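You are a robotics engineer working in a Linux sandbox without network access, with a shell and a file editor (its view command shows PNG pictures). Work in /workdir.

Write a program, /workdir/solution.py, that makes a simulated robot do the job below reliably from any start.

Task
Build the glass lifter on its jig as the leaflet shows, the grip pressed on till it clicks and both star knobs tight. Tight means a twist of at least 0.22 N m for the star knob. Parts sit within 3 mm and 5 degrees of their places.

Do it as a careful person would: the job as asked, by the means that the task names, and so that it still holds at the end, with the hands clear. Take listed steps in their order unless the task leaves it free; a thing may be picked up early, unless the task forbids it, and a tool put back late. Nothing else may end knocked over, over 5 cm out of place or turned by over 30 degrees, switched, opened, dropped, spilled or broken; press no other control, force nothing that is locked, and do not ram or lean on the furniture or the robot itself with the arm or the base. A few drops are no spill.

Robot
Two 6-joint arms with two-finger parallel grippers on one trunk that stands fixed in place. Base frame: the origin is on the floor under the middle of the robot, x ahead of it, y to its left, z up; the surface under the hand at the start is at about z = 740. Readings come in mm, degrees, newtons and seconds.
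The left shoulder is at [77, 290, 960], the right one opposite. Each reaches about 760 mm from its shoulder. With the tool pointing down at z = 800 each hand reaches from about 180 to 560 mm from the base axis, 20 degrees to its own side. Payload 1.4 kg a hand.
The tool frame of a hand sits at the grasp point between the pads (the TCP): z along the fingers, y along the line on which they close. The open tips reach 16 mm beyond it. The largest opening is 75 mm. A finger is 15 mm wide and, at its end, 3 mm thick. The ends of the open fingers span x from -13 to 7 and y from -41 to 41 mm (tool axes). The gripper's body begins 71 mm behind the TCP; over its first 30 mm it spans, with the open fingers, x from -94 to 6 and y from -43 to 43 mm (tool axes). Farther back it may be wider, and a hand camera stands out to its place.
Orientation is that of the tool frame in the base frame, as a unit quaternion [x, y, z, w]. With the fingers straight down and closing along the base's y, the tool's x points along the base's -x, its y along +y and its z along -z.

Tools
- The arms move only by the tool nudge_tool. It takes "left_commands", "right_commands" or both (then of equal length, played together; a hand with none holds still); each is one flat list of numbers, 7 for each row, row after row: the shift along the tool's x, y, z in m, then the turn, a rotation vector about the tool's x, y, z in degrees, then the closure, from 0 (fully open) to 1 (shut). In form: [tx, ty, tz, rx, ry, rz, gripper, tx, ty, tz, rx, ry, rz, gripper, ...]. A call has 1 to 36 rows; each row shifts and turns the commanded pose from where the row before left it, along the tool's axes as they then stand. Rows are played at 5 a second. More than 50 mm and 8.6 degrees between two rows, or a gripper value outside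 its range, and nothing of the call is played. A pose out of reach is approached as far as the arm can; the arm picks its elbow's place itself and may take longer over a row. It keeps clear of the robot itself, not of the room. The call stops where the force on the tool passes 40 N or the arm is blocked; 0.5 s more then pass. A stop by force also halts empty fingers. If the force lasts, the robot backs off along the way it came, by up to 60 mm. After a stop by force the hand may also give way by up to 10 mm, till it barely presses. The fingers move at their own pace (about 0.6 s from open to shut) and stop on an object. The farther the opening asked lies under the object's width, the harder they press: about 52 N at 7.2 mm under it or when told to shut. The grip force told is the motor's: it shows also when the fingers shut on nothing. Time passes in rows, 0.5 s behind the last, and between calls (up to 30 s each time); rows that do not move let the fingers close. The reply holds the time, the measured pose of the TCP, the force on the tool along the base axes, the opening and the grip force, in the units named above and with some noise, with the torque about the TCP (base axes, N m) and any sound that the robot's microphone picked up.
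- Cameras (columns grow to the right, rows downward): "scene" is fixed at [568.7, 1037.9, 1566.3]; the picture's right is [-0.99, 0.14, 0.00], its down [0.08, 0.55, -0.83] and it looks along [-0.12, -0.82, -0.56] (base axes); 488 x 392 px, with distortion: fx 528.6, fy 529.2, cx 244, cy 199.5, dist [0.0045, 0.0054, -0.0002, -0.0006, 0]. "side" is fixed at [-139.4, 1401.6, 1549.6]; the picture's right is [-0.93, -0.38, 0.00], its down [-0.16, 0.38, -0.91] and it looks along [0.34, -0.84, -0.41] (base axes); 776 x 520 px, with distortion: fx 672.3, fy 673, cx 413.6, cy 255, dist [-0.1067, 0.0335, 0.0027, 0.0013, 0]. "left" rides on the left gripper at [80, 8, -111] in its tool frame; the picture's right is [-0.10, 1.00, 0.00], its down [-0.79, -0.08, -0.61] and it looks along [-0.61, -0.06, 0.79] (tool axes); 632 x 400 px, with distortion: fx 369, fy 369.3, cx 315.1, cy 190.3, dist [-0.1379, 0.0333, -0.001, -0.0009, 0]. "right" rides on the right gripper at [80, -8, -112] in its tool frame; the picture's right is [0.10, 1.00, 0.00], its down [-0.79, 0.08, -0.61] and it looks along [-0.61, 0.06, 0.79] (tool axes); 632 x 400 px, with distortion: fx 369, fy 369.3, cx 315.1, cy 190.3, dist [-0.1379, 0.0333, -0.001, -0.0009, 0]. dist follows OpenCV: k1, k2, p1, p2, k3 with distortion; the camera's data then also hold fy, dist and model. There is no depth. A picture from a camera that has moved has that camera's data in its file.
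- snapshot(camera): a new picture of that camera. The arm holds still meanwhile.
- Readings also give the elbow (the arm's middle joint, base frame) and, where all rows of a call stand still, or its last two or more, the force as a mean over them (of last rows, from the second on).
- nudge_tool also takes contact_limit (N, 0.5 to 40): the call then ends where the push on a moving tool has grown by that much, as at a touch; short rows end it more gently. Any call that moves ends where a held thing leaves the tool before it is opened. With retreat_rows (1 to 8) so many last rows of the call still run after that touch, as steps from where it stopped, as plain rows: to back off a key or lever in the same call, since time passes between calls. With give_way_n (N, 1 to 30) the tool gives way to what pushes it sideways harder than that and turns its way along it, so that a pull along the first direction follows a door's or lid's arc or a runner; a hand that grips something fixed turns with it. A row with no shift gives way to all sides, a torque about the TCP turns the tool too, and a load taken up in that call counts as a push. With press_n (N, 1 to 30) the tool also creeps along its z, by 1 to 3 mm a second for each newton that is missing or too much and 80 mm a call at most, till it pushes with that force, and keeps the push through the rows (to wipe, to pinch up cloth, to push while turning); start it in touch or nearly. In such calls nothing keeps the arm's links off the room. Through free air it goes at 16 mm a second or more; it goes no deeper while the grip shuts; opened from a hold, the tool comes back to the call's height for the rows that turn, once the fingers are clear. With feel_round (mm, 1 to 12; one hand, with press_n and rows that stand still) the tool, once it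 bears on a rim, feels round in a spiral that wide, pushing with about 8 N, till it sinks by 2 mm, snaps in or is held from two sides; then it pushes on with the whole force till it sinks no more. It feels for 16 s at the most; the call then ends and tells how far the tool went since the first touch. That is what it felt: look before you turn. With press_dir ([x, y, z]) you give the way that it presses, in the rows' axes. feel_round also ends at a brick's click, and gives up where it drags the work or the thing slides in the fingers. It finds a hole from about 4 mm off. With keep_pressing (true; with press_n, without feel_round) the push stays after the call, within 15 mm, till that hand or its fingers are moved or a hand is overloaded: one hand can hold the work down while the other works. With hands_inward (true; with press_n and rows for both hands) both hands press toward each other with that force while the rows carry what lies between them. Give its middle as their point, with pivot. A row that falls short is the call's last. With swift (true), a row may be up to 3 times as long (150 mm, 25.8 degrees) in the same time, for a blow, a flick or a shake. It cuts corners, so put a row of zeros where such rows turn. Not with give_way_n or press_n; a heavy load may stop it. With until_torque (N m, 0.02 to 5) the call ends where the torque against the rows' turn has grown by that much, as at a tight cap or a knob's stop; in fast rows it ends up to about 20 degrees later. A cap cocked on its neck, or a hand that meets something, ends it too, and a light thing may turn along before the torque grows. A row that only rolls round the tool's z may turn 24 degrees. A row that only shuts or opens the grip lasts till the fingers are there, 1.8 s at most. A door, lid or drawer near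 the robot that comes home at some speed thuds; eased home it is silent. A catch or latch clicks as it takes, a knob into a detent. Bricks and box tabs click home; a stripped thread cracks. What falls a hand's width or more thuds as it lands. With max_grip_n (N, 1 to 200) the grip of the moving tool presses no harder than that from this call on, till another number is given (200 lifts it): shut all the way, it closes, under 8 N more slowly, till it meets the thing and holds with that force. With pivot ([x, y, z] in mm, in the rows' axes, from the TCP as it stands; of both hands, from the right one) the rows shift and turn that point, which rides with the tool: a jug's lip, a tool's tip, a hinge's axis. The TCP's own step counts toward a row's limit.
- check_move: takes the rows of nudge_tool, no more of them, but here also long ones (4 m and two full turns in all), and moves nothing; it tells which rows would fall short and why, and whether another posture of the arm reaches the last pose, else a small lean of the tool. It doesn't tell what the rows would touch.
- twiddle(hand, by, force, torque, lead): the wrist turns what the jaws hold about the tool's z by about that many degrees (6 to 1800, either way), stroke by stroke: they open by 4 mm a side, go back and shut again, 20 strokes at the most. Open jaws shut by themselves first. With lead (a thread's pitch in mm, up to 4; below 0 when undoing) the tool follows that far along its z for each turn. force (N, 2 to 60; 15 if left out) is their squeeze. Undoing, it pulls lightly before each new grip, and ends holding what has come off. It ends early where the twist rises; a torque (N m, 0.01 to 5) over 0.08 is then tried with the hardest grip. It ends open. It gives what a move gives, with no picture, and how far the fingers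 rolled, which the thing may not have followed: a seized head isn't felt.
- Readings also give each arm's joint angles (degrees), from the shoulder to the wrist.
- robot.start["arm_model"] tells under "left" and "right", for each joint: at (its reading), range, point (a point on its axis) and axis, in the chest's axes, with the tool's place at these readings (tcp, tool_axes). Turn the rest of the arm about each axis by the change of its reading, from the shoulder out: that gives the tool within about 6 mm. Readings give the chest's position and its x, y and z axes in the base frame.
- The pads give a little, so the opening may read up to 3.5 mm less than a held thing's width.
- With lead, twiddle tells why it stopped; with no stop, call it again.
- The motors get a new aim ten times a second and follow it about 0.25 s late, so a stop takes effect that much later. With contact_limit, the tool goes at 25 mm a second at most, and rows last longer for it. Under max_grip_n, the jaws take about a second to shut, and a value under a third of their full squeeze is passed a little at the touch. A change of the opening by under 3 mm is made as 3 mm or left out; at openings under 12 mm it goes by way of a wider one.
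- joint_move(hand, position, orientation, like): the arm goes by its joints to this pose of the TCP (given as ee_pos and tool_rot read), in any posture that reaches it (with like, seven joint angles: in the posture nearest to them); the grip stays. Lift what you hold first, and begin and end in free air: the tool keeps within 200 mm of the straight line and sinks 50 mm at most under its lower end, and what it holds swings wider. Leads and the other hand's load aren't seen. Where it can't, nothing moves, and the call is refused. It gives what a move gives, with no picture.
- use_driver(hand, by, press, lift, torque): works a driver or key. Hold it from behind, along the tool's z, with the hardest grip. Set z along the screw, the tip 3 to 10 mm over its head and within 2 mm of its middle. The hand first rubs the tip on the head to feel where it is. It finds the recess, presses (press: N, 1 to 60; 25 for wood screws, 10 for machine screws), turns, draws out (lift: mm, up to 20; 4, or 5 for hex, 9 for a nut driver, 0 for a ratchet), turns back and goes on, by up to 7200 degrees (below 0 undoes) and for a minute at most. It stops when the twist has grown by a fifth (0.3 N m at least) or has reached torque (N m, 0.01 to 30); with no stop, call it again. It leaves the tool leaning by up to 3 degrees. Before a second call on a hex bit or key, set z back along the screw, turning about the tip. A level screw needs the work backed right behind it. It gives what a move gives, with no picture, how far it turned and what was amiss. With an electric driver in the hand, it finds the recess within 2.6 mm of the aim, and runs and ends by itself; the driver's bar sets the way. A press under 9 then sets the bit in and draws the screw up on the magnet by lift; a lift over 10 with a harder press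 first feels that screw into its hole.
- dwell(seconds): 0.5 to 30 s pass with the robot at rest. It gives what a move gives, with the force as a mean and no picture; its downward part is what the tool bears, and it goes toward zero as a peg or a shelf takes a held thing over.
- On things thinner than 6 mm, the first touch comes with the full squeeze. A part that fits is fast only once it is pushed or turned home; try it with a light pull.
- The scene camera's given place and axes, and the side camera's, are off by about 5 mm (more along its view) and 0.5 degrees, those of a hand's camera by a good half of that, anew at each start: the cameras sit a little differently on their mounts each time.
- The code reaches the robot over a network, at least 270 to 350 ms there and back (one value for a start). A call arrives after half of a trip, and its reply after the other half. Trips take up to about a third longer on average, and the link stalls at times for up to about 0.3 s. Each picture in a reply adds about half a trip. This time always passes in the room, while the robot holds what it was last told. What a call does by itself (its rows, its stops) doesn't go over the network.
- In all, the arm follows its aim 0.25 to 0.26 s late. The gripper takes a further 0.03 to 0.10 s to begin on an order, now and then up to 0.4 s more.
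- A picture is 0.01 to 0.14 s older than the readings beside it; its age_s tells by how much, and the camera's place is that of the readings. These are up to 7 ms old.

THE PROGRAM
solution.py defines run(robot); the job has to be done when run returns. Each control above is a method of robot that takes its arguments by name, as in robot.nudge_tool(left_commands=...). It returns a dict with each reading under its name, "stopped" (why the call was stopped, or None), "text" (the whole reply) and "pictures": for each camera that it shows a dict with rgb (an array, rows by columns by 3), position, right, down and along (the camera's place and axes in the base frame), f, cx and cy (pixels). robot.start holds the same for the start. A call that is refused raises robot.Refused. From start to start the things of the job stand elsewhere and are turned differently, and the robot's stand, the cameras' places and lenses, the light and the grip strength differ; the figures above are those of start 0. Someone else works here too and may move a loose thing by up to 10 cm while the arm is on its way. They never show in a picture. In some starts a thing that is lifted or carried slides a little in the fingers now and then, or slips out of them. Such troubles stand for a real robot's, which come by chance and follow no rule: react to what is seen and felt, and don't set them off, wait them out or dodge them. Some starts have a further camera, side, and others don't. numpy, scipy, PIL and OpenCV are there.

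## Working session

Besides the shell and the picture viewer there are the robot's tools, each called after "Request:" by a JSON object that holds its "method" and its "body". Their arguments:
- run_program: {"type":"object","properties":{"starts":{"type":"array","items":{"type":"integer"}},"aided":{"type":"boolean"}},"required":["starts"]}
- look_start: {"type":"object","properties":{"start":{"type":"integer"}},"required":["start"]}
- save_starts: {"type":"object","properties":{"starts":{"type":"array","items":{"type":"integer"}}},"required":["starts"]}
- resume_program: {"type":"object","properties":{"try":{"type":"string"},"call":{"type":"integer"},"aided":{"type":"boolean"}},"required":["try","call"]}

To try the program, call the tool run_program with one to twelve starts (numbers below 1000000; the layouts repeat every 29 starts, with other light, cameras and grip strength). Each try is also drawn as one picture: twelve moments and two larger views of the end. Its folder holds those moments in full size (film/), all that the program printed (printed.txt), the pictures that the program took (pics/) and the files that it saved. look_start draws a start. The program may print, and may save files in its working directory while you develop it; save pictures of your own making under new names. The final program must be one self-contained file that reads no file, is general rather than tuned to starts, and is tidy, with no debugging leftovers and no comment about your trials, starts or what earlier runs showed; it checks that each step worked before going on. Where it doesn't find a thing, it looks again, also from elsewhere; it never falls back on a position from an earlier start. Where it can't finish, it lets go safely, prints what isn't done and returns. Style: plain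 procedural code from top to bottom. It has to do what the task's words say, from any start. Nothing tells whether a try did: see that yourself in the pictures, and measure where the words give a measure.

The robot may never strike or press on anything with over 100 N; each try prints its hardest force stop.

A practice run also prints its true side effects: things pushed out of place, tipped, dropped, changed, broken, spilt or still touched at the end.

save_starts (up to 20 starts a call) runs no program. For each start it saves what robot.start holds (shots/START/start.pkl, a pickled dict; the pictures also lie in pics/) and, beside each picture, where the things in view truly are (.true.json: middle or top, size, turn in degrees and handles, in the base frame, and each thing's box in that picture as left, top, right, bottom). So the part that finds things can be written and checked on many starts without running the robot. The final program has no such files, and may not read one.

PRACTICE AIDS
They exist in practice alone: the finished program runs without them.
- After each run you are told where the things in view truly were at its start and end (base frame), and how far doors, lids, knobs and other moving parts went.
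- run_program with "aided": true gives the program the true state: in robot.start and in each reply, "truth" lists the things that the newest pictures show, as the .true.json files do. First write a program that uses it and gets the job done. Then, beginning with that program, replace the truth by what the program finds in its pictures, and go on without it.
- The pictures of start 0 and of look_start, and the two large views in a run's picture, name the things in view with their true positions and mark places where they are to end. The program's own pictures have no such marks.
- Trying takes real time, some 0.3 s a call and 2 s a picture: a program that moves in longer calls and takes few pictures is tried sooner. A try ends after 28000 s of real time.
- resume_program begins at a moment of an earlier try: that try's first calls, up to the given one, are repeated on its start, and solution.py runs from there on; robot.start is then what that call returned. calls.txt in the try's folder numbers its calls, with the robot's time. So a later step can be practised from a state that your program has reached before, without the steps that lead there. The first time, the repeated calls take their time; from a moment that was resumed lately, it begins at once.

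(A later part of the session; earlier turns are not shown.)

```bash
cd /workdir && cat src/55_fallen.py src/60_plan.py
```

```text
# ------------------------------------------------------------------ finding a part again

# the turns to try for each way in which a part can lie, from the turn that its colours suggest
WAYS = {'grip tipped': (0, 180), 'grip flipped': (0,), 'knob tipped': range(0, 360, 20), 'knob flipped': (0,)}
LEANS = [lean * rz(way)[:, 0] for lean in (9, 18) for way in range(0, 360, 60)]
FLAT, ANYHOW = (0.8, 0.7), (3.0, 3.0)


def on_jig(T):
    x, y, _ = np.abs(apply(inv(STATE['jig']), T[:3, 3]))
    return x < 195 and y < 60


def floor_under(T):
    return JIG_TOP if on_jig(T) else TABLE


def neighbours(p, thing, T=None):
    """The other parts around a part, with their poses in a picture, for what they hide."""
    camera, T = inv(camera_pose(p)), thing['pose'] if T is None else T
    return [(camera @ other['pose'], SHAPE[other['kind']]) for other in STATE['things']
            if other is not thing and apart(other['pose'], T) < 280]


def faces_wrongly(p, m):
    """Whether a grip's match takes its open side for its back, or the reverse: only the back is evenly bright."""
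    T = m['T'] @ LYING.get(m['kind'], np.eye(4))
    facing = unit(inv(T)[:3, 3])[2]
    x, y = np.meshgrid(np.arange(-42.0, 43, 2), np.arange(-10.0, 11))
    X = apply(T, np.dstack([x, y, 0 * x + GRIP_TOP * (facing > 0)]))
    u = project(p, X)
    seen = in_view(X, u, p['mask']).all(0)
    if seen.sum() < 6 or abs(facing) < 0.35:
        return False
    return (np.ptp(np.log(np.median(sample(p['image'], u).mean(2)[:, seen], 1) + 4)) > 0.3) == (facing > 0)


def likeness(p, m, others):
    """How well a match's outline encloses the part's colour, where no other part shows."""
    pieces, own = SHAPE[m['kind']]['corners'], ground_and(p, LOOKS[family(m['kind'])][0])[0]
    inside, free = cover(p, m['T'], pieces, 0) > 0, p['mask'] == 0
    around = (cover(p, m['T'], pieces, int(6 * p['f'] / max(m['T'][2, 3], 100)) + 2) > 0) & ~inside
    for pose, shape in others:
        around &= cover(p, pose, shape['corners'], 2) == 0
    inside, around = inside & free, around & free
    return own[inside].sum() / (inside.sum() + 20) - own[around].sum() / (around.sum() + 20)


def propped(thing, kind, T, within):
    """Whether a part at a pose is near enough to the jig or another part to rest on it."""
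    return gap_to_things(apply(T, load_points(kind)), [thing], within + 2) <= within


def judge(p, thing, kind, T, level, search=9.0):
    """Fits a loose part that lies in a given way, and rates the match: above 0.3 is good."""
    others = neighbours(p, thing, T)
    m = match_part(p, kind, T, level, search, TURNS.get(kind, ()), None, others)
    if kind == 'pad':
        kept = match_part(p, kind, T, level, search, np.arange(-40, 41, 4), None, others)
        m = m if tab_count(m) > max(0, tab_count(kept) + 3) else kept
    if m['count'] < 20 or not (level is FLAT or kind == 'pad tipped' or propped(thing, kind, m['pose'], 6)):
        return dict(m, score=0.0, colour=0.0, merit=0.0)
    if kind == 'pad tipped':
        m['pose'] = top_up(m['pose'])
    if family(kind) == 'grip' and faces_wrongly(p, m):
        m['score'] *= 0.65
    m['colour'] = np.clip(0.25 + likeness(p, m, others), 0, 1.2)
    doubts = (kind in LYING) + 1.5 * (kind == 'knob flipped') + (level is not FLAT)
    doubts += 3 * (kind == 'pad' and tab_count(m) < 2)
    return dict(m, merit=evidence(m) * 0.87 ** doubts)


def resting(kind, R, floor, eye, middle):
    """The pose of a part that is turned as R and rests on a floor, its middle in line with a point and the eye."""
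    points = load_points(kind) @ R.T
    centre = (points.min(0) + points.max(0)) / 2
    height = floor + centre[2] - points[:, 2].min()
    return frame(R, eye + (middle - eye) * (height - eye[2]) / (middle[2] - eye[2]) - centre)


def ways_to_lie(kind, T, eye):
    """Where a part seems to stand upright, a small one may also lie on its side or back, and a big one may lean."""
    R, floor, middle = T[:3, :3], T[2, 3], apply(T, [0, 0, LOOKS[kind][1]])
    yield kind, T, FLAT
    for other, turns in WAYS.items():
        for turn in turns if family(other) == kind else ():
            yield other, resting(other, R @ rz(turn), floor, eye, middle), FLAT
    for lean in [] if kind in AREA else [np.zeros(3), *LEANS]:
        leaning = resting(kind, R @ rotm(lean), floor + PAD_THICK * (not lean.any()), eye, middle)
        yield kind, shift([*(T[:2, 3] - leaning[:2, 3]), 0]) @ leaning, ANYHOW


def grey_patches(p, thing):
    """The middles of the largest grey patches above the open table that are none of the other parts."""
    grey, camera = colours(p)['grey'].copy(), inv(camera_pose(p))
    for other in STATE['things']:
        grey[cover(p, camera @ other['pose'], SHAPE[other['kind']]['corners'] if other is not thing else [], 2) > 0] = 0
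    (grey,), seen = from_above(p, GRID, TABLE + 40, [grey])
    grey = ((grey > 0.5) * seen * STATE['bare'] * (STATE['room'] <= TABLE)).astype(np.uint8)
    count, labels = cv2.connectedComponents(cv2.morphologyEx(grey, cv2.MORPH_OPEN, np.ones((3, 3), np.uint8)))
    patches = sorted((GRID[labels == k] for k in range(1, count)), key=len, reverse=True)
    return [np.r_[patch.mean(0), TABLE + 40] for patch in patches[:3] if len(patch) * CELL ** 2 > 600]


def spot_toppled(p, thing):
    """The best match of a pad that stands on its rim, or lies on its rim and its stud, or None."""
    kind, eye, tries = 'pad tipped', camera_pose(p)[:3, 3], []
    for middle in grey_patches(p, thing):
        others = neighbours(p, thing, shift(middle))
        for turn, roll in itertools.product(range(0, 360, 20), (-45, -25, -4, 22, 45)):
            pose = resting(kind, rz(turn) @ rx(roll), TABLE, eye, middle)
            tries.append(match_part(p, kind, pose, (8, 10), 20, (), None, others))
    tries.sort(key=lambda m: -m['score'] * min(m['count'], 60))
    tries = [judge(p, thing, kind, m['pose'] @ frame(rz(turn)), (8, 10), 5.0) for m in tries[:8] for turn in (0, 180)]
    tries = [m for m in tries if m['score'] > 0.72 and m['merit'] > 0.4
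             and -9 < apply(m['pose'], load_points(kind))[:, 2].min() - TABLE < 20
             and gap_to_things(apply(m['pose'], [[0, 0, 45]]), [thing], 9) > 8]
    return max(tries, key=lambda m: m['merit'], default=None)


def top_up(T):
    """Of the equivalent poses of a tipped pad, the one whose z axis points at the top of the rim."""
    across = unit(np.cross(T[:3, 1], UP))
    return frame(np.c_[across, T[:3, 1], np.cross(across, T[:3, 1])], apply(T, [0, 0, 45])) @ shift([0, 0, -45])


def spot(p, thing, near, radius):
    """The best match of a loose part in a picture, or None. A small part must lie in the open, or in its own place."""
    kind, eye, best = family(thing['kind']), camera_pose(p)[:3, 3], dict(merit=0.0)
    known = [t['pose'] for t in STATE['things'] if t is not thing and family(t['kind']) == kind]
    if 'bound for' in thing:
        m = judge(p, thing, kind, thing['bound for'], ANYHOW, 5.0)
        best = m if m['score'] > 0.7 and m['share'] > 0.5 and apart(m['pose'], thing['bound for']) < 9 else best
    for floor in (TABLE,) if kind in AREA else (TABLE, JIG_TOP):
        for T, _ in candidates(p, kind, floor, near, radius, 3, 0.25):
            if floor_under(T) != floor or any(apart(T, other) < 18 for other in known):
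                continue
            for lying, pose, level in ways_to_lie(kind, T, eye):
                if level is not FLAT and not propped(thing, lying, pose, 15):
                    continue
                m = judge(p, thing, lying, pose, level)
                if m['merit'] <= best['merit'] or any(apart(m['pose'], other) < 18 for other in known):
                    continue
                if kind not in AREA or not propped(thing, lying, m['pose'], 1):
                    best = m
                    if m['score'] > 0.92 and m['merit'] > 0.75 and lying == kind and level is FLAT:
                        return m
    if kind == 'pad' and best['merit'] < 0.45:
        best = spot_toppled(p, thing) or best
    return best if best['merit'] > (0.45 if kind in AREA else 0.3) else None


def recheck(p, thing):
    """Fits a loose part where it should lie, or else nearby. Gives the match or None."""
    kind, T, level, tumbled = thing['kind'], thing['pose'], ANYHOW, thing.pop('tumbled', False)
    grounded = abs(T[2, 3] - floor_under(T)) < 4.5 or not propped(thing, kind, T, 6)
    if lean_of(T) < 3.5 and grounded and kind != 'pad tipped':
        T, level = frame(rz(yaw_of(T)), [*T[:2, 3], floor_under(T)]), FLAT
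    m, ray = judge(p, thing, kind, T, level), unit(T[:3, 3] - camera_pose(p)[:3, 3])
    for enough, tries in ((0.85, ((-6, 0), (6, 0), (0, 0), (0, -12), (0, 12))), (0.62, ((-13, 0), (13, 0), (20, 0)))):
        if m['score'] < enough or m['count'] < 25:
            others = [judge(p, thing, kind, shift(depth * ray) @ T @ frame(rz(turn)), level, 5.0)
                      for depth, turn in tries if abs(depth) < 10 or kind != 'spring']
            m = max([m, *others], key=lambda tried: tried['merit'])
    if tumbled or m['score'] < 0.8 or m['count'] < 25 or kind not in COUNT:
        log('recheck poor', kind, m['score'], m['count'], m['merit'])  #D
        anew = spot(p, thing, T[:3, 3], 130)
        good = m['count'] >= 25 and m['score'] > (0.62 if tumbled or m['colour'] < 0.8 else 0.48)
        m = m if good and (anew is None or anew['merit'] < m['merit'] + 0.08) else anew
    return m
# ------------------------------------------------------------------ planning

ROUND = range(0, 360, 15)
# pinch: height of the pinched faces' middle; tips: lowest height of the finger tips; turns of the hand on the
# part; offsets along it; squeeze in N; slant: how far the hand's pitch may be from the best one for one point of cost
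GRASP = dict(pad=dict(pinch=17, tips=9, width=12.0, turns=(0, 90, 180, 270), offsets=(0,), squeeze=200, slant=22),
             spring=dict(pinch=7.5, tips=2.5, width=24.9, turns=ROUND, offsets=(0,), squeeze=20, slant=22),
             body=dict(pinch=39.6, tips=26, width=21.7, turns=(0, 180), offsets=(0, -20, 20), squeeze=200, slant=15),
             grip=dict(pinch=7.5, tips=2, width=29.0, turns=(0, 180), offsets=(0, -18, 18, -38), squeeze=30, slant=15),
             knob=dict(pinch=12.6, tips=4, width=41.0, turns=ROUND, offsets=(0,), squeeze=200, slant=15))
GRASP.update({'grip tipped': dict(GRASP['grip'], pinch=23, tips=16, width=13.7, offsets=(0, -18, 18), squeeze=20),
              'knob tipped': dict(GRASP['knob'], pinch=26, tips=21, width=18.0, turns=(0, 180), squeeze=30),
              'pad tipped': dict(GRASP['pad'], pinch=78, tips=67, width=6.0, turns=(0, 180)),
              'grip flipped': dict(GRASP['grip'], pinch=7, offsets=(-38,), squeeze=200, slant=8, pitch=40),
              'knob flipped': dict(GRASP['knob'], pinch=6.5, tips=2, slant=8, pitch=40)})
DEPTH = dict(pad=36, spring=11, body=22, grip=11, knob=14)
WEIGHT_OF = dict(pad=0.6, spring=0.0, body=2.0, grip=0.2, knob=0.2)
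RAKE_TIPS = dict(pad=10, spring=4, body=36, grip=4, knob=5)
PITCHES = (0, 8, 16, 23, 29, 35, 40, 44, 48, -10, -20, -30)
GAP, NARROW_GAP = 16.0, 7.0
SHELF = 140.0


def hand_points(h, width):
    """Points on the outside of the gripper, its camera and the wrist, in the tool frame."""
    z = np.array([16, 11, 6, 0, -7, -14, -24, -36, -51, -68])
    back, thick = np.interp(-z, [-16, 14, 51, 68], [-9, -28, -53, -80]), np.interp(-z, [-16, 14, 51], [2, 6.5, 23])
    fingers = [(x, f * (width / 2 + y), level) for level, b, t in zip(z, back, thick)
               for x in (7.5, b / 2 + 3.75, b) for y in (0, t) for f in (1, -1)]
    wide = max(43, width / 2 + 23)
    body = itertools.product(np.linspace(-94, 7, 5), np.linspace(-wide, wide, 5), (-69, -101))
    camera = itertools.product((35, 64, 96), 8 * SIDE[h] + np.array([-18, 0, 18]), (-94, -130))
    wrist = [circle(45, level, -44, 8) for level in (-140, -190, -240)]
    return np.vstack([fingers, list(body), list(camera), *wrist])


def map_at(cells, X):
    index = np.clip(((X[:, :2] - CORNER) / CELL).round().astype(int), 0, np.array(cells.shape) - 1)
    return cells[index[:, 0], index[:, 1]]


def gap_to_things(X, ignore, least):
    """The least distance of points from the jig and the parts, if that is under a given one."""
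    for thing in [*STATE['things'], dict(kind='jig', pose=raised(STATE['jig'], 1 - LEVEL_DOUBT))]:
        if any(thing is other for other in ignore):
            continue
        shape, Y = SHAPE[thing['kind']], apply(inv(thing['pose']), X)
        for corners, planes in zip(shape['corners'], shape['planes']):
            near = Y[((Y > corners.min(0) - least) & (Y < corners.max(0) + least)).all(1)]
            if len(near):
                least = min(least, (near @ planes[:, :3].T + planes[:, 3]).max(1).min())
        if least < 0:
            break
    return least


def clearance(X, ignore=()):
    """The least distance of points from the room, the jig and the parts."""
    return gap_to_things(X, ignore, min(25.0, (X[:, 2] - map_at(STATE['room'], X)).min()))


def grasp_pose(kind, turn, pitch, offset):
    """The tool's pose on a part."""
    g = GRASP[kind]
    depth = (g['pinch'] - g['tips'] - 8 * abs(np.sin(np.radians(pitch)))) / np.cos(np.radians(pitch))
    return frame(rz(turn)) @ pointing([offset, 0, g['pinch']], 0, pitch) @ shift([1, 0, depth - 16])


def off_shelf(h, q):
    """How far the hand stays in front of the robot's own shelf."""
    corners = [(96, -20, -130), (96, 20, -130), (96, -20, -94), (96, 20, -94), (-94, -45, -70), (-94, 45, -70),
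               (7, -60, -70), (7, 60, -70)]
    return apply(forward(h, q), corners)[:, 0].min() - SHELF


def strain(h, poses):
    """The cost of the worst of some tool poses: high near the joints' limits, infinite out of reach."""
    worst = 0.0
    for T in poses:
        q = joints_for(h, T)
        if q is None or off_shelf(h, q) < 0:
            return np.inf
        margin = np.minimum(q - LOW, HIGH - q) / [20, 20, 25, 8, 30, 20]
        worst = max(worst, 1.5 * (np.clip(1 - margin, 0, 1) ** 2).sum() + (q[5] / 170) ** 2 + (q[0] / 70) ** 2)
    return worst


def pose_cost(h, T, hover, width, ignore):
    """The cost of working at a tool pose that is reached from a hover pose."""
    cost = strain(h, (T, hover))
    if cost < np.inf:
        points = hand_points(h, width)
        free = clearance(np.vstack([apply(between(T, hover, s), points) for s in (0, 0.2, 0.5, 1)]), ignore)
        aside = clearance(apply(shift([0, 0, 7]) @ T, points), ignore)
        cost += np.inf if free < 1 else max(0, 9 - aside) / 3
    return cost


def placing_cost(h, T, width, thing):
    """The cost of setting a part down at a tool pose. A nearly stretched arm cannot be placed finely."""
    cost = pose_cost(h, T, raised(T, 55), width, [thing])
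    return cost + ((max(0, -42 - joints_for(h, raised(T, 55))[2]) / 7) ** 2 if cost < np.inf else 0)


def drawn_in(h, T):
    """A tool pose, brought a little nearer to the shoulder if the arm cannot well reach it."""
    poses = [shift(mm * unit((shoulder(h) - T[:3, 3]) * [1, 1, 0])) @ T for mm in range(0, 17, 4)]
    return next((U for U in poses if joints_for(h, U) is not None), T)


def backed_off(T, mm):
    return T @ shift([0, 0, -mm])


def raised(T, mm):
    return shift([0, 0, mm]) @ T


def on_table(T):
    """A part's pose for planning: a far stretched arm can see it lower than the table."""
    return raised(T, max(0.0, TABLE - T[2, 3]))


def tried_before(h, thing, T):
    """The cost of going for a part in much the same way as has come to nothing more than once."""
    alike = [hand == h and apart(T, U) < 30 and np.trace(T[:3, :3].T @ U[:3, :3]) > 2.8
             for hand, U in thing.get('tried', ())]
    return 2.5 * max(0, sum(alike) - 1)


def hold_costs(h, thing, pose, taking):
    """The cost of each way to hold a part at a pose, by turn, pitch and offset."""
    kind, pose = thing['kind'], on_table(pose) if taking else pose
    g = GRASP[kind]
    costs = np.zeros((len(g['turns']), len(PITCHES), len(g['offsets'])))
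    for index in np.ndindex(costs.shape):
        T = pose @ grasp_pose(kind, g['turns'][index[0]], PITCHES[index[1]], g['offsets'][index[2]])
        if not taking:
            costs[index] = placing_cost(h, T, g['width'] + GAP, thing)
            continue
        costs[index] = pose_cost(h, T, backed_off(T, 55), g['width'] + GAP, [thing])
        if costs[index] == np.inf:
            costs[index] = 4 + pose_cost(h, T, backed_off(T, 55), g['width'] + NARROW_GAP, [thing])
        if 'stray' in kind and clearance(apply(T, hand_points(h, g['width'] - 9)), [thing]) < 1:
            costs[index] = np.inf
        costs[index] += tried_before(h, thing, T)
    return costs


def best_move(thing, goal, exact, taking=None):
    """The cheapest way to move a part to a goal, if any, in one go: cost, hand, grasp. exact: it has to fit there."""
    kind, best = thing['kind'], (np.inf, None, None)
    g = GRASP[kind]
    for h in HANDS:
        take = hold_costs(h, thing, thing['pose'], True) if taking is None else taking[h]
        if take.min() == np.inf:
            continue
        put = np.zeros_like(take) if goal is None else hold_costs(h, thing, goal, False)
        slant = (np.array(PITCHES)[:, None] - g.get('pitch', 0)) / (g['slant'] if exact else 30)
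        awkward = slant ** 2 + (np.array(g['offsets']) / 25) ** 2
        costs = take + awkward + (put if kind == 'pad' else put.min(0))
        turn, pitch, offset = np.unravel_index(costs.argmin(), costs.shape)
        if costs.min() < best[0]:
            best = costs.min(), h, grasp_pose(kind, g['turns'][turn], PITCHES[pitch], g['offsets'][offset])
    return best


def elbow_room(thing):
    """For each cell, how far the bare table around it is free of all but this part; below 0 where it is not free."""
    free = STATE['bare'] * (STATE['room'] <= TABLE)
    for other in [*STATE['things'], dict(kind='jig', pose=STATE['jig'])]:
        if other is not thing:
            free = free * (1 - footprint(other['kind'], other['pose'], free.shape, CORNER))
    free = np.pad(free.astype(np.uint8), 1)
    inside, outside = (cv2.distanceTransform(cells, cv2.DIST_L2, 5)[1:-1, 1:-1] for cells in (free, 1 - free))
    return (inside - outside) * CELL


def free_spots(thing, goal):
    """Places on the bare table where a part can be set down on its way to a goal, the handiest first."""
    size = np.linalg.norm(load_points(thing['kind'])[:, :2], axis=1).max()
    width = elbow_room(thing)
    reach = [[np.where(apart(T, shift(shoulder(h))) < 680, np.linalg.norm(GRID - shoulder(h)[:2], axis=2), 9e3)
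              for h in HANDS] for T in (thing['pose'], goal)]
    cost = sum((np.abs(np.array(pair) - 390).min(0) / 90) ** 2 for pair in reach)
    cost = cost + np.linalg.norm(GRID - goal[:2, 3], axis=2) / 400 + np.clip(size + 50 - width, 0, None) / 20
    cost[(width < size + 14) | (GRID[..., 0] < 250)] = np.inf
    spots = []
    while len(spots) < 4 and cost.min() < np.inf:
        spots.append(GRID[np.unravel_index(cost.argmin(), cost.shape)])
        cost[np.linalg.norm(GRID - spots[-1], axis=2) < 70] = np.inf
    return spots


def plan_move(thing, goal):
    """Plans a part's way to the jig: cost, hand, grasp, and a pose on the table if it has to be regripped there."""
    taking = {h: hold_costs(h, thing, thing['pose'], True) for h in HANDS}
    best = (*best_move(thing, goal, True, taking), None)
    if best[0] > 4.5 and min(costs.min() for costs in taking.values()) < np.inf:
        turns = dict(pad=(0, 90, 180, 270), grip=(0, 45, 90, 135), body=(0,)).get(thing['kind'], (0,))
        for place, turn in itertools.product(free_spots(thing, goal), turns):
            stop = frame(goal[:3, :3] @ rz(turn), [*place, TABLE])
            cost, h, grasp = best_move(thing, stop, False, taking)
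            if cost + 2 < best[0]:
                start, thing['pose'] = thing['pose'], stop
                cost += 2 + best_move(thing, goal, True)[0]
                thing['pose'] = start
                best = min(best, (cost, h, grasp, stop), key=lambda plan: plan[0])
    return best


def hook_point(thing, R, pull, aside):
    """Where, from a part's middle, fingers turned as R meet it when they come along a line beside that middle."""
    X, across = SHAPE[thing['kind']]['edges'][:, POINT] @ thing['pose'][:3, :3].T, np.cross(UP, pull)
    X = X[(X[:, 2] > RAKE_TIPS[family(thing['kind'])]) & (np.abs(X @ across - aside) < 9)]
    if not len(X):
        return np.zeros(3)
    first = X[(X[:, 2] * (R[:, 2] @ pull) / R[2, 2] - X @ pull).argmax()]
    return first + (aside - first @ across) * across


def rake_pose(thing, R, pull, aside):
    """Where shut fingers, turned as R, go down behind a part to draw it along."""
    hook, tips = hook_point(thing, R, pull, aside), RAKE_TIPS[family(thing['kind'])]
    corners = np.array([[-9, 0, 16], [7, 0, 16]]) @ R.T
    lowest = corners[:, 2].min()
    rise = max(0.0, (hook[2] - tips - corners[:, 2].mean() + lowest) / -R[2, 2])
    touch = R @ [-1 - 0.3 * rise, 0, 16 - rise]
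    return frame(R, thing['pose'][:3, 3] + (hook - touch) * [1, 1, 0] - 12 * pull + (tips - lowest) * UP)


def drawn_along(thing, R, pull, aside, length):
    """The poses of a part, one for every 10 mm that it is drawn. Hooked beside its middle, a grip swings round."""
    T, hook, turn, poses = thing['pose'], hook_point(thing, R, pull, aside) * [1, 1, 0], 0.0, []
    for gone in np.arange(0, length + 1, 10):
        lever = rz(turn) @ hook
        poses.append(frame(rz(turn) @ T[:3, :3], T[:3, 3] + hook + gone * pull - lever))
        turn += np.degrees(10 * np.cross(lever, pull)[2] / (30 ** 2 + lever @ lever)) * (aside != 0)
    return poses


def reach_needed(h, kind, T):
    """How far out a hand must go to get behind a part; within easy reach, no less is counted."""
    out = T[:2, 3] - shoulder(h)[:2]
    return max(485, np.linalg.norm(out) + 25 * abs(T[:2, 0] @ unit(out)) * (family(kind) == 'grip'))


def plan_rake(thing):
    """Plans how to draw a part nearer or into the open: cost, hand, the tool's turn, the pull's way, line, length."""
    thing['pose'] = on_table(thing['pose'])
    kind, pose, best = thing['kind'], thing['pose'], (np.inf, None, None, None, None, None)
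    free, points = elbow_room(thing), load_points(kind)
    leans, asides = (0, 20, 30, 38, 45, 51, 56, 61), (0, -22, 22) if family(kind) == 'grip' else (0,)
    for h, lean, roll, bearing in itertools.product(HANDS, leans, range(-105, 106, 15), (-20, 0, 20)):
        out = (pose[:3, 3] - shoulder(h)) * [1, 1, 0]
        R = rz(np.degrees(np.arctan2(out[1], out[0])) + bearing) @ ry(-lean) @ rz(roll) @ FLIP
        inward = unit(R[:, 1] * [1, 1, 0]) * (-1 if R[:, 1] @ out > 0 else 1)
        if strain(h, [frame(R, pose[:3, 3] + 16 * (UP - R[:, 2]))]) == np.inf:
            continue
        for swerve, aside in itertools.product((0, -12, 12) if lean else (0, 180), asides):
            pull = rz(swerve) @ inward
            slant = np.degrees(np.arcsin(min(1, abs(pose[:3, 0] @ pull)))) * (family(kind) in ('grip', 'body'))
            start = rake_pose(thing, R, pull, aside)
            if 38 < slant < (91 if aside else 78) or strain(h, [start]) == np.inf:
                continue
            poses = drawn_along(thing, R, pull, aside, 40 if aside else 160)
            gaps = np.array([map_at(free, apply(T, points)).min() for T in poses])
            needed = np.array([reach_needed(h, kind, T) for T in poses])
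            worth = (needed[0] - needed) / 12 - np.arange(len(poses)) / 10 - np.clip(30 - gaps, 0, None) / 6
            worth = np.where(np.minimum.accumulate(gaps) >= min(gaps[0] - 2, 12), worth - worth[0], 0)
            length = 10.0 * worth.argmax()
            cost = (lean / 40) ** 2 + (wrap(swerve, 180) / 10) ** 2 + (min(slant, 30) / 18) ** 2 - worth.max()
            cost += tried_before(h, thing, start)
            if length and cost < best[0]:
                cost += max(pose_cost(h, T, raised(T, 35), 0, [thing])
                            for T in (shift(s * pull) @ start for s in np.linspace(0, length + 8, 4)))
                best = min(best, (cost, h, R, pull, aside, length), key=lambda plan: plan[0])
    return best


def route(h, goal, width):
    """A joint path to a tool pose that keeps the hand and its load clear, and as low as that allows."""
    arm = ARM[h]
    start, end = arm['q'], joints_for(h, goal, 4)
    if end is None:
        raise Failed('a pose is out of reach')
    points, ignore = np.vstack([hand_points(h, width), hand_points(h, arm['width'])]), []
    if arm['held']:
        points, ignore = np.vstack([points, apply(arm['in hand'], load_points(arm['held']['kind']))]), [arm['held']]
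    tried = []
    for lift, tuck in itertools.product((0, 4, 8, 14, 22, 32), (0, 1)):
        up = np.array([0, -lift * (1 + tuck), lift * tuck * 1.2, lift * (1 - 0.2 * tuck), 0, 0])
        stops = [start, *(np.clip(q + up, np.minimum(LOW, q), np.maximum(HIGH, q)) for q in (start, end)), end]
        legs = [np.linspace(a, b, 2 + int(np.abs(b - a).max() / 3))[1:] for a, b in zip(stops, stops[1:])]
        path = np.vstack(legs)
        free = [min(clearance(apply(true_chain(h, q)[2], points), ignore), off_shelf(h, q) + 16)
                for q in (start, *path)]
        tried.append((min(free) - min(16, free[0], free[-1]), path))
        if tried[-1][0] > -1.5:
            break
    spare, path = max(tried, key=lambda option: option[0])
    log(h, 'route', len(tried), spare)  #D
    if spare < -12:
        raise Failed('there is no clear way for the %s hand' % h)
    return path
```

```bash
cd /workdir && cat src/10_base.py src/30_motion.py
```

```text
"""Builds the glass lifter on its jig: pads, springs, body, grip, star knobs.

Units are mm and degrees; poses are 4x4 matrices. The world frame is the base frame, levelled on the jig.
"""
import itertools

import cv2
import numpy as np
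from scipy import ndimage
from scipy.spatial import ConvexHull
from scipy.spatial.transform import Rotation

HANDS = ('left', 'right')
SIDE = {'left': 1.0, 'right': -1.0}
OTHER = {'left': 'right', 'right': 'left'}
TABLE = 740.0
JIG_TOP = 752.0
LEVEL_DOUBT = 3.0
OPEN = 75.0

STATE = {}
ARM = {}


class Failed(Exception):
    """A step could not be completed."""


class Slipped(Exception):
    """The held part has left the fingers, or has shifted too far in them."""


# ------------------------------------------------------------------ poses

FLIP = np.diag([-1.0, 1.0, -1.0])
UP = np.array([0.0, 0.0, 1.0])


def rx(a):
    c, s = np.cos(np.radians(a)), np.sin(np.radians(a))
    return np.array([[1, 0, 0], [0, c, -s], [0, s, c]])


def ry(a):
    c, s = np.cos(np.radians(a)), np.sin(np.radians(a))
    return np.array([[c, 0, s], [0, 1, 0], [-s, 0, c]])


def rz(a):
    c, s = np.cos(np.radians(a)), np.sin(np.radians(a))
    return np.array([[c, -s, 0], [s, c, 0], [0, 0, 1]])


def rotm(v):
    return cv2.Rodrigues(np.radians(np.asarray(v, float)))[0]


def rotvec(R):
    return np.degrees(Rotation.from_matrix(R).as_rotvec())


def frame(R, p=0.0):
    T = np.eye(4)
    T[:3, :3], T[:3, 3] = R, p
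    return T


def shift(p):
    return frame(np.eye(3), p)


def inv(T):
    return frame(T[:3, :3].T, -T[:3, :3].T @ T[:3, 3])


def apply(T, X):
    return np.asarray(X, float) @ T[:3, :3].T + T[:3, 3]


def twist(d):
    return frame(rotm(d[3:]), d[:3])


def untwist(T):
    return np.r_[T[:3, 3], rotvec(T[:3, :3])]


def adjoint(T):
    """Maps a small shift and turn given in the frame T to the frame that T is given in."""
    R = T[:3, :3]
    return np.block([[R, np.radians(np.cross(T[:3, 3], R.T).T)], [np.zeros((3, 3)), R]])


def unit(v):
    return v / (np.linalg.norm(v, axis=-1, keepdims=True) + 1e-12)


def yaw_of(T):
    return np.degrees(np.arctan2(T[1, 0], T[0, 0]))


def lean_of(T):
    return np.degrees(np.arccos(np.clip(T[2, 2], -1, 1)))


def wrap(a, period=360.0):
    return (a + period / 2) % period - period / 2


def apart(A, B):
    """Level distance between two poses."""
    return np.hypot(*(A[:2, 3] - B[:2, 3]))


def pointing(p, yaw=0.0, pitch=0.0):
    """A tool pose: fingers down, the camera looking along yaw, the tips pitched that way."""
    return frame(rz(yaw) @ ry(-pitch) @ FLIP, p)


def between(A, B, s):
    return frame(A[:3, :3] @ rotm(s * rotvec(A[:3, :3].T @ B[:3, :3])), A[:3, 3] + s * (B[:3, 3] - A[:3, 3]))


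# ------------------------------------------------------------------ arm model

LOW = np.array([-140.0, -80.0, -58.0, -172.0, -80.0, -112.0])
HIGH = np.array([140.0, 110.0, 80.0, -8.0, 80.0, 112.0])
LEEWAY = np.array([1.0, 1.0, 2.2, 1.0, 1.0, 1.0])
TCP_OFFSET = np.array([-44.0, 0.0, -166.3])
LINK_MASS = np.array([1.4, 1.0, 0.45, 0.35, 0.8])
SAG = np.array([0.0, 0.06, 0.25, 0.55, 0.5, 0.0])
PLAY = np.array([0.17, 0.09, 0.04, 0.08, 0.12, 0.07])


def shoulder(h):
    return np.array([60.0, 300.0 * SIDE[h], 960.0])


def chain(h, a):
    """Joint places, joint axes and tool pose of the ideal arm."""
    R1 = rz(a[0])
    R2 = R1 @ ry(a[1])
    R3 = R2 @ ry(a[2])
    R4 = R3 @ ry(a[3])
    R5 = R4 @ rx(a[4])
    R6 = R5 @ rz(a[5])
    places = np.cumsum([shoulder(h), 20 * R1[:, 0], 264 * R2[:, 2], R3 @ [245, 0, 60], -74 * R4[:, 2], np.zeros(3)], 0)
    axes = np.array([UP, R1[:, 1], R1[:, 1], R1[:, 1], R4[:, 0], R5[:, 2]])
    return places, axes, frame(R6 @ FLIP, places[5] + R6 @ TCP_OFFSET)


def forward(h, a):
    return chain(h, a)[2]


def backward(h, T):
    """Joint angles of the ideal arm for a tool pose, or None."""
    R = T[:3, :3] @ FLIP
    wrist = T[:3, 3] - R @ TCP_OFFSET - shoulder(h)
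    a1 = np.degrees(np.arctan2(wrist[1], wrist[0]))
    M = rz(-a1) @ R
    pitch, a5, a6 = np.degrees([np.arctan2(M[0, 2], M[2, 2]), np.arcsin(-M[1, 2]), np.arctan2(M[1, 0], M[1, 1])])
    u = rz(-a1) @ wrist + ry(pitch) @ [0, 0, 74] - [20, 0, 0]
    fore = np.hypot(245, 60)
    cosine = (u @ u - 264 ** 2 - fore ** 2) / (2 * 264 * fore)
    if abs(cosine) > 1:
        return None
    bend = np.arccos(cosine)
    a2 = np.degrees(np.arctan2(u[0], u[2]) - np.arctan2(fore * np.sin(bend), 264 + fore * cosine))
    a3 = np.degrees(bend - np.arctan2(245, 60))
    return np.array([a1, a2, a3, pitch - a2 - a3, a5, a6])


def levers(places, axes, point):
    """Shift of a point (mm) and turn (degrees) for one degree about each axis."""
    return np.vstack([np.radians(np.cross(axes, point - places).T), axes.T])


def gravity(h, q):
    """Torque of the arm's own weight on each joint, N m."""
    P, A, T = chain(h, q)
    middles = np.array([(P[1] + P[2]) / 2, (P[2] + P[3]) / 2, (P[3] + P[4]) / 2, P[4], apply(T, [-35, 0, -100])])
    arms = np.cross(middles[None] - P[:, None], -9.81e-3 * UP) * LINK_MASS[None, :, None]
    return ((arms * A[:, None]).sum(2) * np.triu(np.ones((6, 5)), -1)).sum(1)


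def read_joints(reply, h):
    """Joint angles, sharpened with the finer readings of the tool and the elbow."""
    r = np.array(reply[h + '_joint angles'])[[0, 1, 3, 4, 5, 6]] - [0, 0, 90, 90, 90, 0]
    q = r * [-SIDE[h], 1, 1, 1, SIDE[h], SIDE[h]]
    P, A, T = chain(h, q)
    R = Rotation.from_quat(reply[h + '_tool_rot']).as_matrix()
    rows = np.vstack([np.eye(6), levers(P, A, T[:3, 3]), levers(P, A, P[2])[:3] * [1, 1, 0, 0, 0, 0]])
    gaps = np.r_[np.zeros(6), reply[h + '_ee_pos'] - T[:3, 3], rotvec(R @ T[:3, :3].T), reply[h + '_elbow'] - P[2]]
    noise = np.repeat([0.03, 0.03, 0.1, 0.06, 0.15], 3)
    return q + np.linalg.lstsq(rows / noise[:, None], gaps / noise, rcond=None)[0]


def footing(h):
    """How the arm's base truly stands, as a correction in the world frame."""
    return shift(shoulder(h)) @ twist(ARM[h]['errors'][6:]) @ shift(-shoulder(h))


def true_chain(h, link):
    P, A, T = chain(h, link + ARM[h]['errors'][:6] + SAG * gravity(h, link))
    B = footing(h)
    return apply(B, P), A @ B[:3, :3].T, B @ T


def tool_pose(h):
    return true_chain(h, ARM[h]['link'])[2]


def joints_for(h, T, slack=0.0):
    """Joint readings that bring the true tool to a pose, or None if that is out of range."""
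    a = backward(h, inv(footing(h)) @ T)
    if a is None:
        return None
    q = a - ARM[h]['errors'][:6]
    if (q < LOW - slack * LEEWAY).any() or (q > HIGH + slack).any():
        return None
    return q - SAG * gravity(h, q)


# ------------------------------------------------------------------ moving the soft arm

STIFFNESS = np.radians([80.0, 80.0, 80.0, 10.0, 10.0, 10.0])
FRICTION = np.array([0.5, 1.7, 1.1, 1.2, 1.05, 1.0])
BREAKAWAY = np.array([0.8, 1.8, 1.05, 1.2, 1.3, 1.0])
BIAS = np.array([0.0, -0.3, -0.3, 0.1, 0.0, 0.0])
JOINTS = np.arange(6)
JOINT_SETS = np.array(list(itertools.product((False, True), repeat=6)))


def note(reply):
    """Takes in the readings of a reply. The links follow the motors with a little play."""
    for h in HANDS:
        arm = ARM[h]
        arm['q'] = read_joints(reply, h)
        arm['link'] = np.clip(arm.get('link', arm['q']), arm['q'] - PLAY, arm['q'] + PLAY)
        arm['width'] = reply[h + '_width']
    STATE['reply'] = reply
    STATE['heard'] += str(reply.get('heard') or '')
    return reply


def give(h, q, force, torque=(0, 0, 0)):
    """How far the aim must lead the joints for the tool to exert a force and a torque (N, N m)."""
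    P, A, T = chain(h, q)
    return (np.cross(A, T[:3, 3] - P) @ force / 1000 + A @ np.asarray(torque, float)) / STIFFNESS


def neutral(h, q):
    """The aim at which friction holds each joint in the middle of its band, under the load and the push wanted."""
    return q + ARM[h]['drag'].mean(0) + give(h, q, (ARM[h]['weight'] - ARM[h]['press']) * UP)


def play(h, aims, widths=None, **options):
    """Sends a list of joint aims as rows."""
    arm = ARM[h]
    widths = [arm['asked']] * len(aims) if widths is None else widths
    aims, widths = list(aims), list(widths)
    for k in range(len(aims))[::-1]:
        last = aims[k - 1] if k else arm['aim']
        step = untwist(inv(forward(h, last)) @ forward(h, aims[k]))
        n = int(max(np.linalg.norm(step[:3]) / 42, np.linalg.norm(step[3:]) / 7.6)) + 1
        aims[k:k + 1], widths[k:k + 1] = np.linspace(last, aims[k], n + 1)[1:], [widths[k]] * n
    poses = [forward(h, a) for a in (arm['aim'], *aims)]
    rows = [[*(untwist(inv(A) @ B) / [1000, 1000, 1000, 1, 1, 1]), 1 - w / OPEN]
            for A, B, w in zip(poses, poses[1:], widths)]
    for first in range(0, len(rows), 36):
        chunk = rows[first:first + 36]
        reply = note(STATE['robot'].nudge_tool(**{h + '_commands': np.ravel(chunk).tolist()}, **options))
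        arm['aim'], arm['asked'] = aims[first + len(chunk) - 1], widths[first + len(chunk) - 1]
        if reply['stopped']:
            log(h, 'stopped:', reply['stopped'])  #D
            anchor(h)
        if arm['held'] and abs(arm['width'] - arm['hold width']) > 3:
            raise Slipped(h)
        if reply['stopped']:
            break
    return reply


def anchor(h):
    """Sets the aim to a known value where the arm stands, after a call that moved it by itself."""
    arm = ARM[h]
    aim = neutral(h, arm['q'])
    T = forward(h, aim)
    like = np.insert(aim * [-SIDE[h], 1, 1, 1, SIDE[h], SIDE[h]] + [0, 0, 90, 90, 90, 0], 2, 0)
    note(STATE['robot'].joint_move(hand=h, position=T[:3, 3].tolist(), like=like.tolist(),
                                   orientation=Rotation.from_matrix(T[:3, :3]).as_quat().tolist()))
    arm['aim'] = aim


def paced(h, path, pace):
    """Spreads rows along a joint path, about pace mm each, easing in and out."""
    path = np.array(path)
    moves = np.array([untwist(inv(forward(h, a)) @ forward(h, b)) for a, b in zip(path, path[1:])])
    steps = np.max([np.linalg.norm(moves[:, :3], axis=1), 4.5 * np.linalg.norm(moves[:, 3:], axis=1),
                    4.5 * np.abs(np.diff(path, axis=0)).max(1)], 0)
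    length = np.r_[0, np.cumsum(steps + 1e-6)]
    n = int(np.ceil(length[-1] / pace)) + 2
    speed = np.minimum(np.minimum(np.arange(n) + 0.7, np.arange(n)[::-1] + 0.4), 2.5)
    at = np.cumsum(speed) / speed.sum() * length[-1]
    return np.column_stack([np.interp(at, length, path[:, j]) for j in JOINTS])


def follow(h, path, pace=25.0, width=None):
    """Runs along a joint path, leading each joint by its friction, and learns that friction. The fingers go to a new
    width once the hand is under way."""
    arm = ARM[h]
    stops = paced(h, [arm['q'], *path], pace)
    way = np.diff(np.vstack([arm['q'], stops]), axis=0)
    way = np.clip(way / np.linalg.norm(way, axis=1)[:, None].clip(1e-6) * 25, -1, 1)
    band = (arm['drag'][1] - arm['drag'][0]) / 2
    aims = [neutral(h, q) + band * w for q, w in zip(stops, way)]
    aims += [aims[-1]] * 2 + [neutral(h, stops[-1])]
    moved_far = np.abs(stops[-1] - stops[max(0, len(stops) - 7)]) > 1.0
    late = np.arange(len(aims)) >= min(len(aims) - 3, 6)
    reply = play(h, aims, None if width is None else np.where(late, width, arm['asked']))
    miss = arm['q'] - stops[-1]
    if not arm['press'] and not reply['stopped'] and np.abs(miss).max() < 1.5:
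        arm['drag'][(way[-1] > 0).astype(int), JOINTS] -= 0.5 * miss * (moved_far & (np.abs(way[-1]) == 1))
    log(h, 'follow miss', miss, way[-1].round(1), len(aims))  #D
    return reply


def go_straight(h, goal, pace=8.0, width=None):
    """Moves the tool straight toward a pose, as far as the arm reaches."""
    start, path = tool_pose(h), [ARM[h]['q']]
    for s in np.linspace(0, 1, 2 + int(np.abs(untwist(inv(start) @ goal)).max() / 6)):
        q = joints_for(h, between(start, goal, s), 5)
        path += [] if q is None else [q]
    lead = PLAY * np.clip((path[-1] - path[-2:][0]) / 0.05, -1, 1)
    return follow(h, [q + lead for q in path[2:] or path[-1:]], pace, width)


def pulse(h, step):
    """Moves joints by small steps: a short push past their friction, then back to rest."""
    arm = ARM[h]
    before, way = arm['q'], np.sign(step)
    side = (way > 0).astype(int)
    push = np.abs(step) + arm['breakaway'][side, JOINTS]
    out = neutral(h, before) + way * push
    play(h, [out, out, neutral(h, before + step)])
    gone = (arm['q'] - before) * way
    change = np.where(gone > 0.03, 0.6 * (np.abs(step) - gone), np.minimum(np.abs(step), 0.15) + 0.08)
    arm['breakaway'][side, JOINTS] += np.clip(change, -0.4, 0.4) * np.abs(way)
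    arm['breakaway'] = np.clip(arm['breakaway'], 0.3 * BREAKAWAY, BREAKAWAY + 1.0)
    log(h, 'pulse', step, '->', arm['q'] - before)  #D


def error_of(h, goal, point):
    """What a point of the tool, and the tool's turn, still lack to a pose (world axes)."""
    T = tool_pose(h)
    return np.r_[apply(goal, point) - apply(T, point), rotvec(goal[:3, :3] @ T[:3, :3].T)]


def settle(h, goal, point, within, tries=10):
    """Pulses the tool onto a pose. within: the allowed level, height, lean and turn errors at the tool's point."""
    arm = ARM[h]
    allowed = np.array(within, float)[[0, 0, 1, 2, 2, 3]]
    for _ in range(tries):
        error = error_of(h, goal, point) / allowed
        if error @ error < 1:
            break
        places, axes, T = true_chain(h, arm['link'])
        J = levers(places, axes, apply(T, point)) / allowed[:, None]
        options = []
        for used in JOINT_SETS[1:]:
            K = J * used
            scatter = (K * K).sum(0)
            step = np.linalg.solve(K.T @ K + np.diag(0.05 * scatter + 1e-3), K.T @ error)
            options.append((((K @ step - error) ** 2).sum() + scatter @ (0.1 ** 2 + 0.05 * step ** 2), step))
        expected, step = min(options, key=lambda option: option[0])
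        if expected > error @ error - 0.4:
            break
        step = np.where(np.abs(step) > 0.01, arm['link'] + step + PLAY * np.sign(step) - arm['q'], 0)
        pulse(h, np.clip(step, -2.5, 2.5))


def bear(h, force, rows=3):
    """Presses down with a force in N from where the tool stands, and keeps that push in the moves that follow."""
    arm = ARM[h]
    arm['press'] = force
    aim = neutral(h, arm['q'])
    return play(h, [arm['aim'] + s * (aim - arm['aim']) for s in np.minimum(np.arange(1, rows + 3) / rows, 1)])


def set_fingers(h, width, rows, **options):
    """Opens or shuts the fingers while the arm rests."""
    play(h, [ARM[h]['aim']] * rows, [width] * rows, **options)
    return ARM[h]['width']
```

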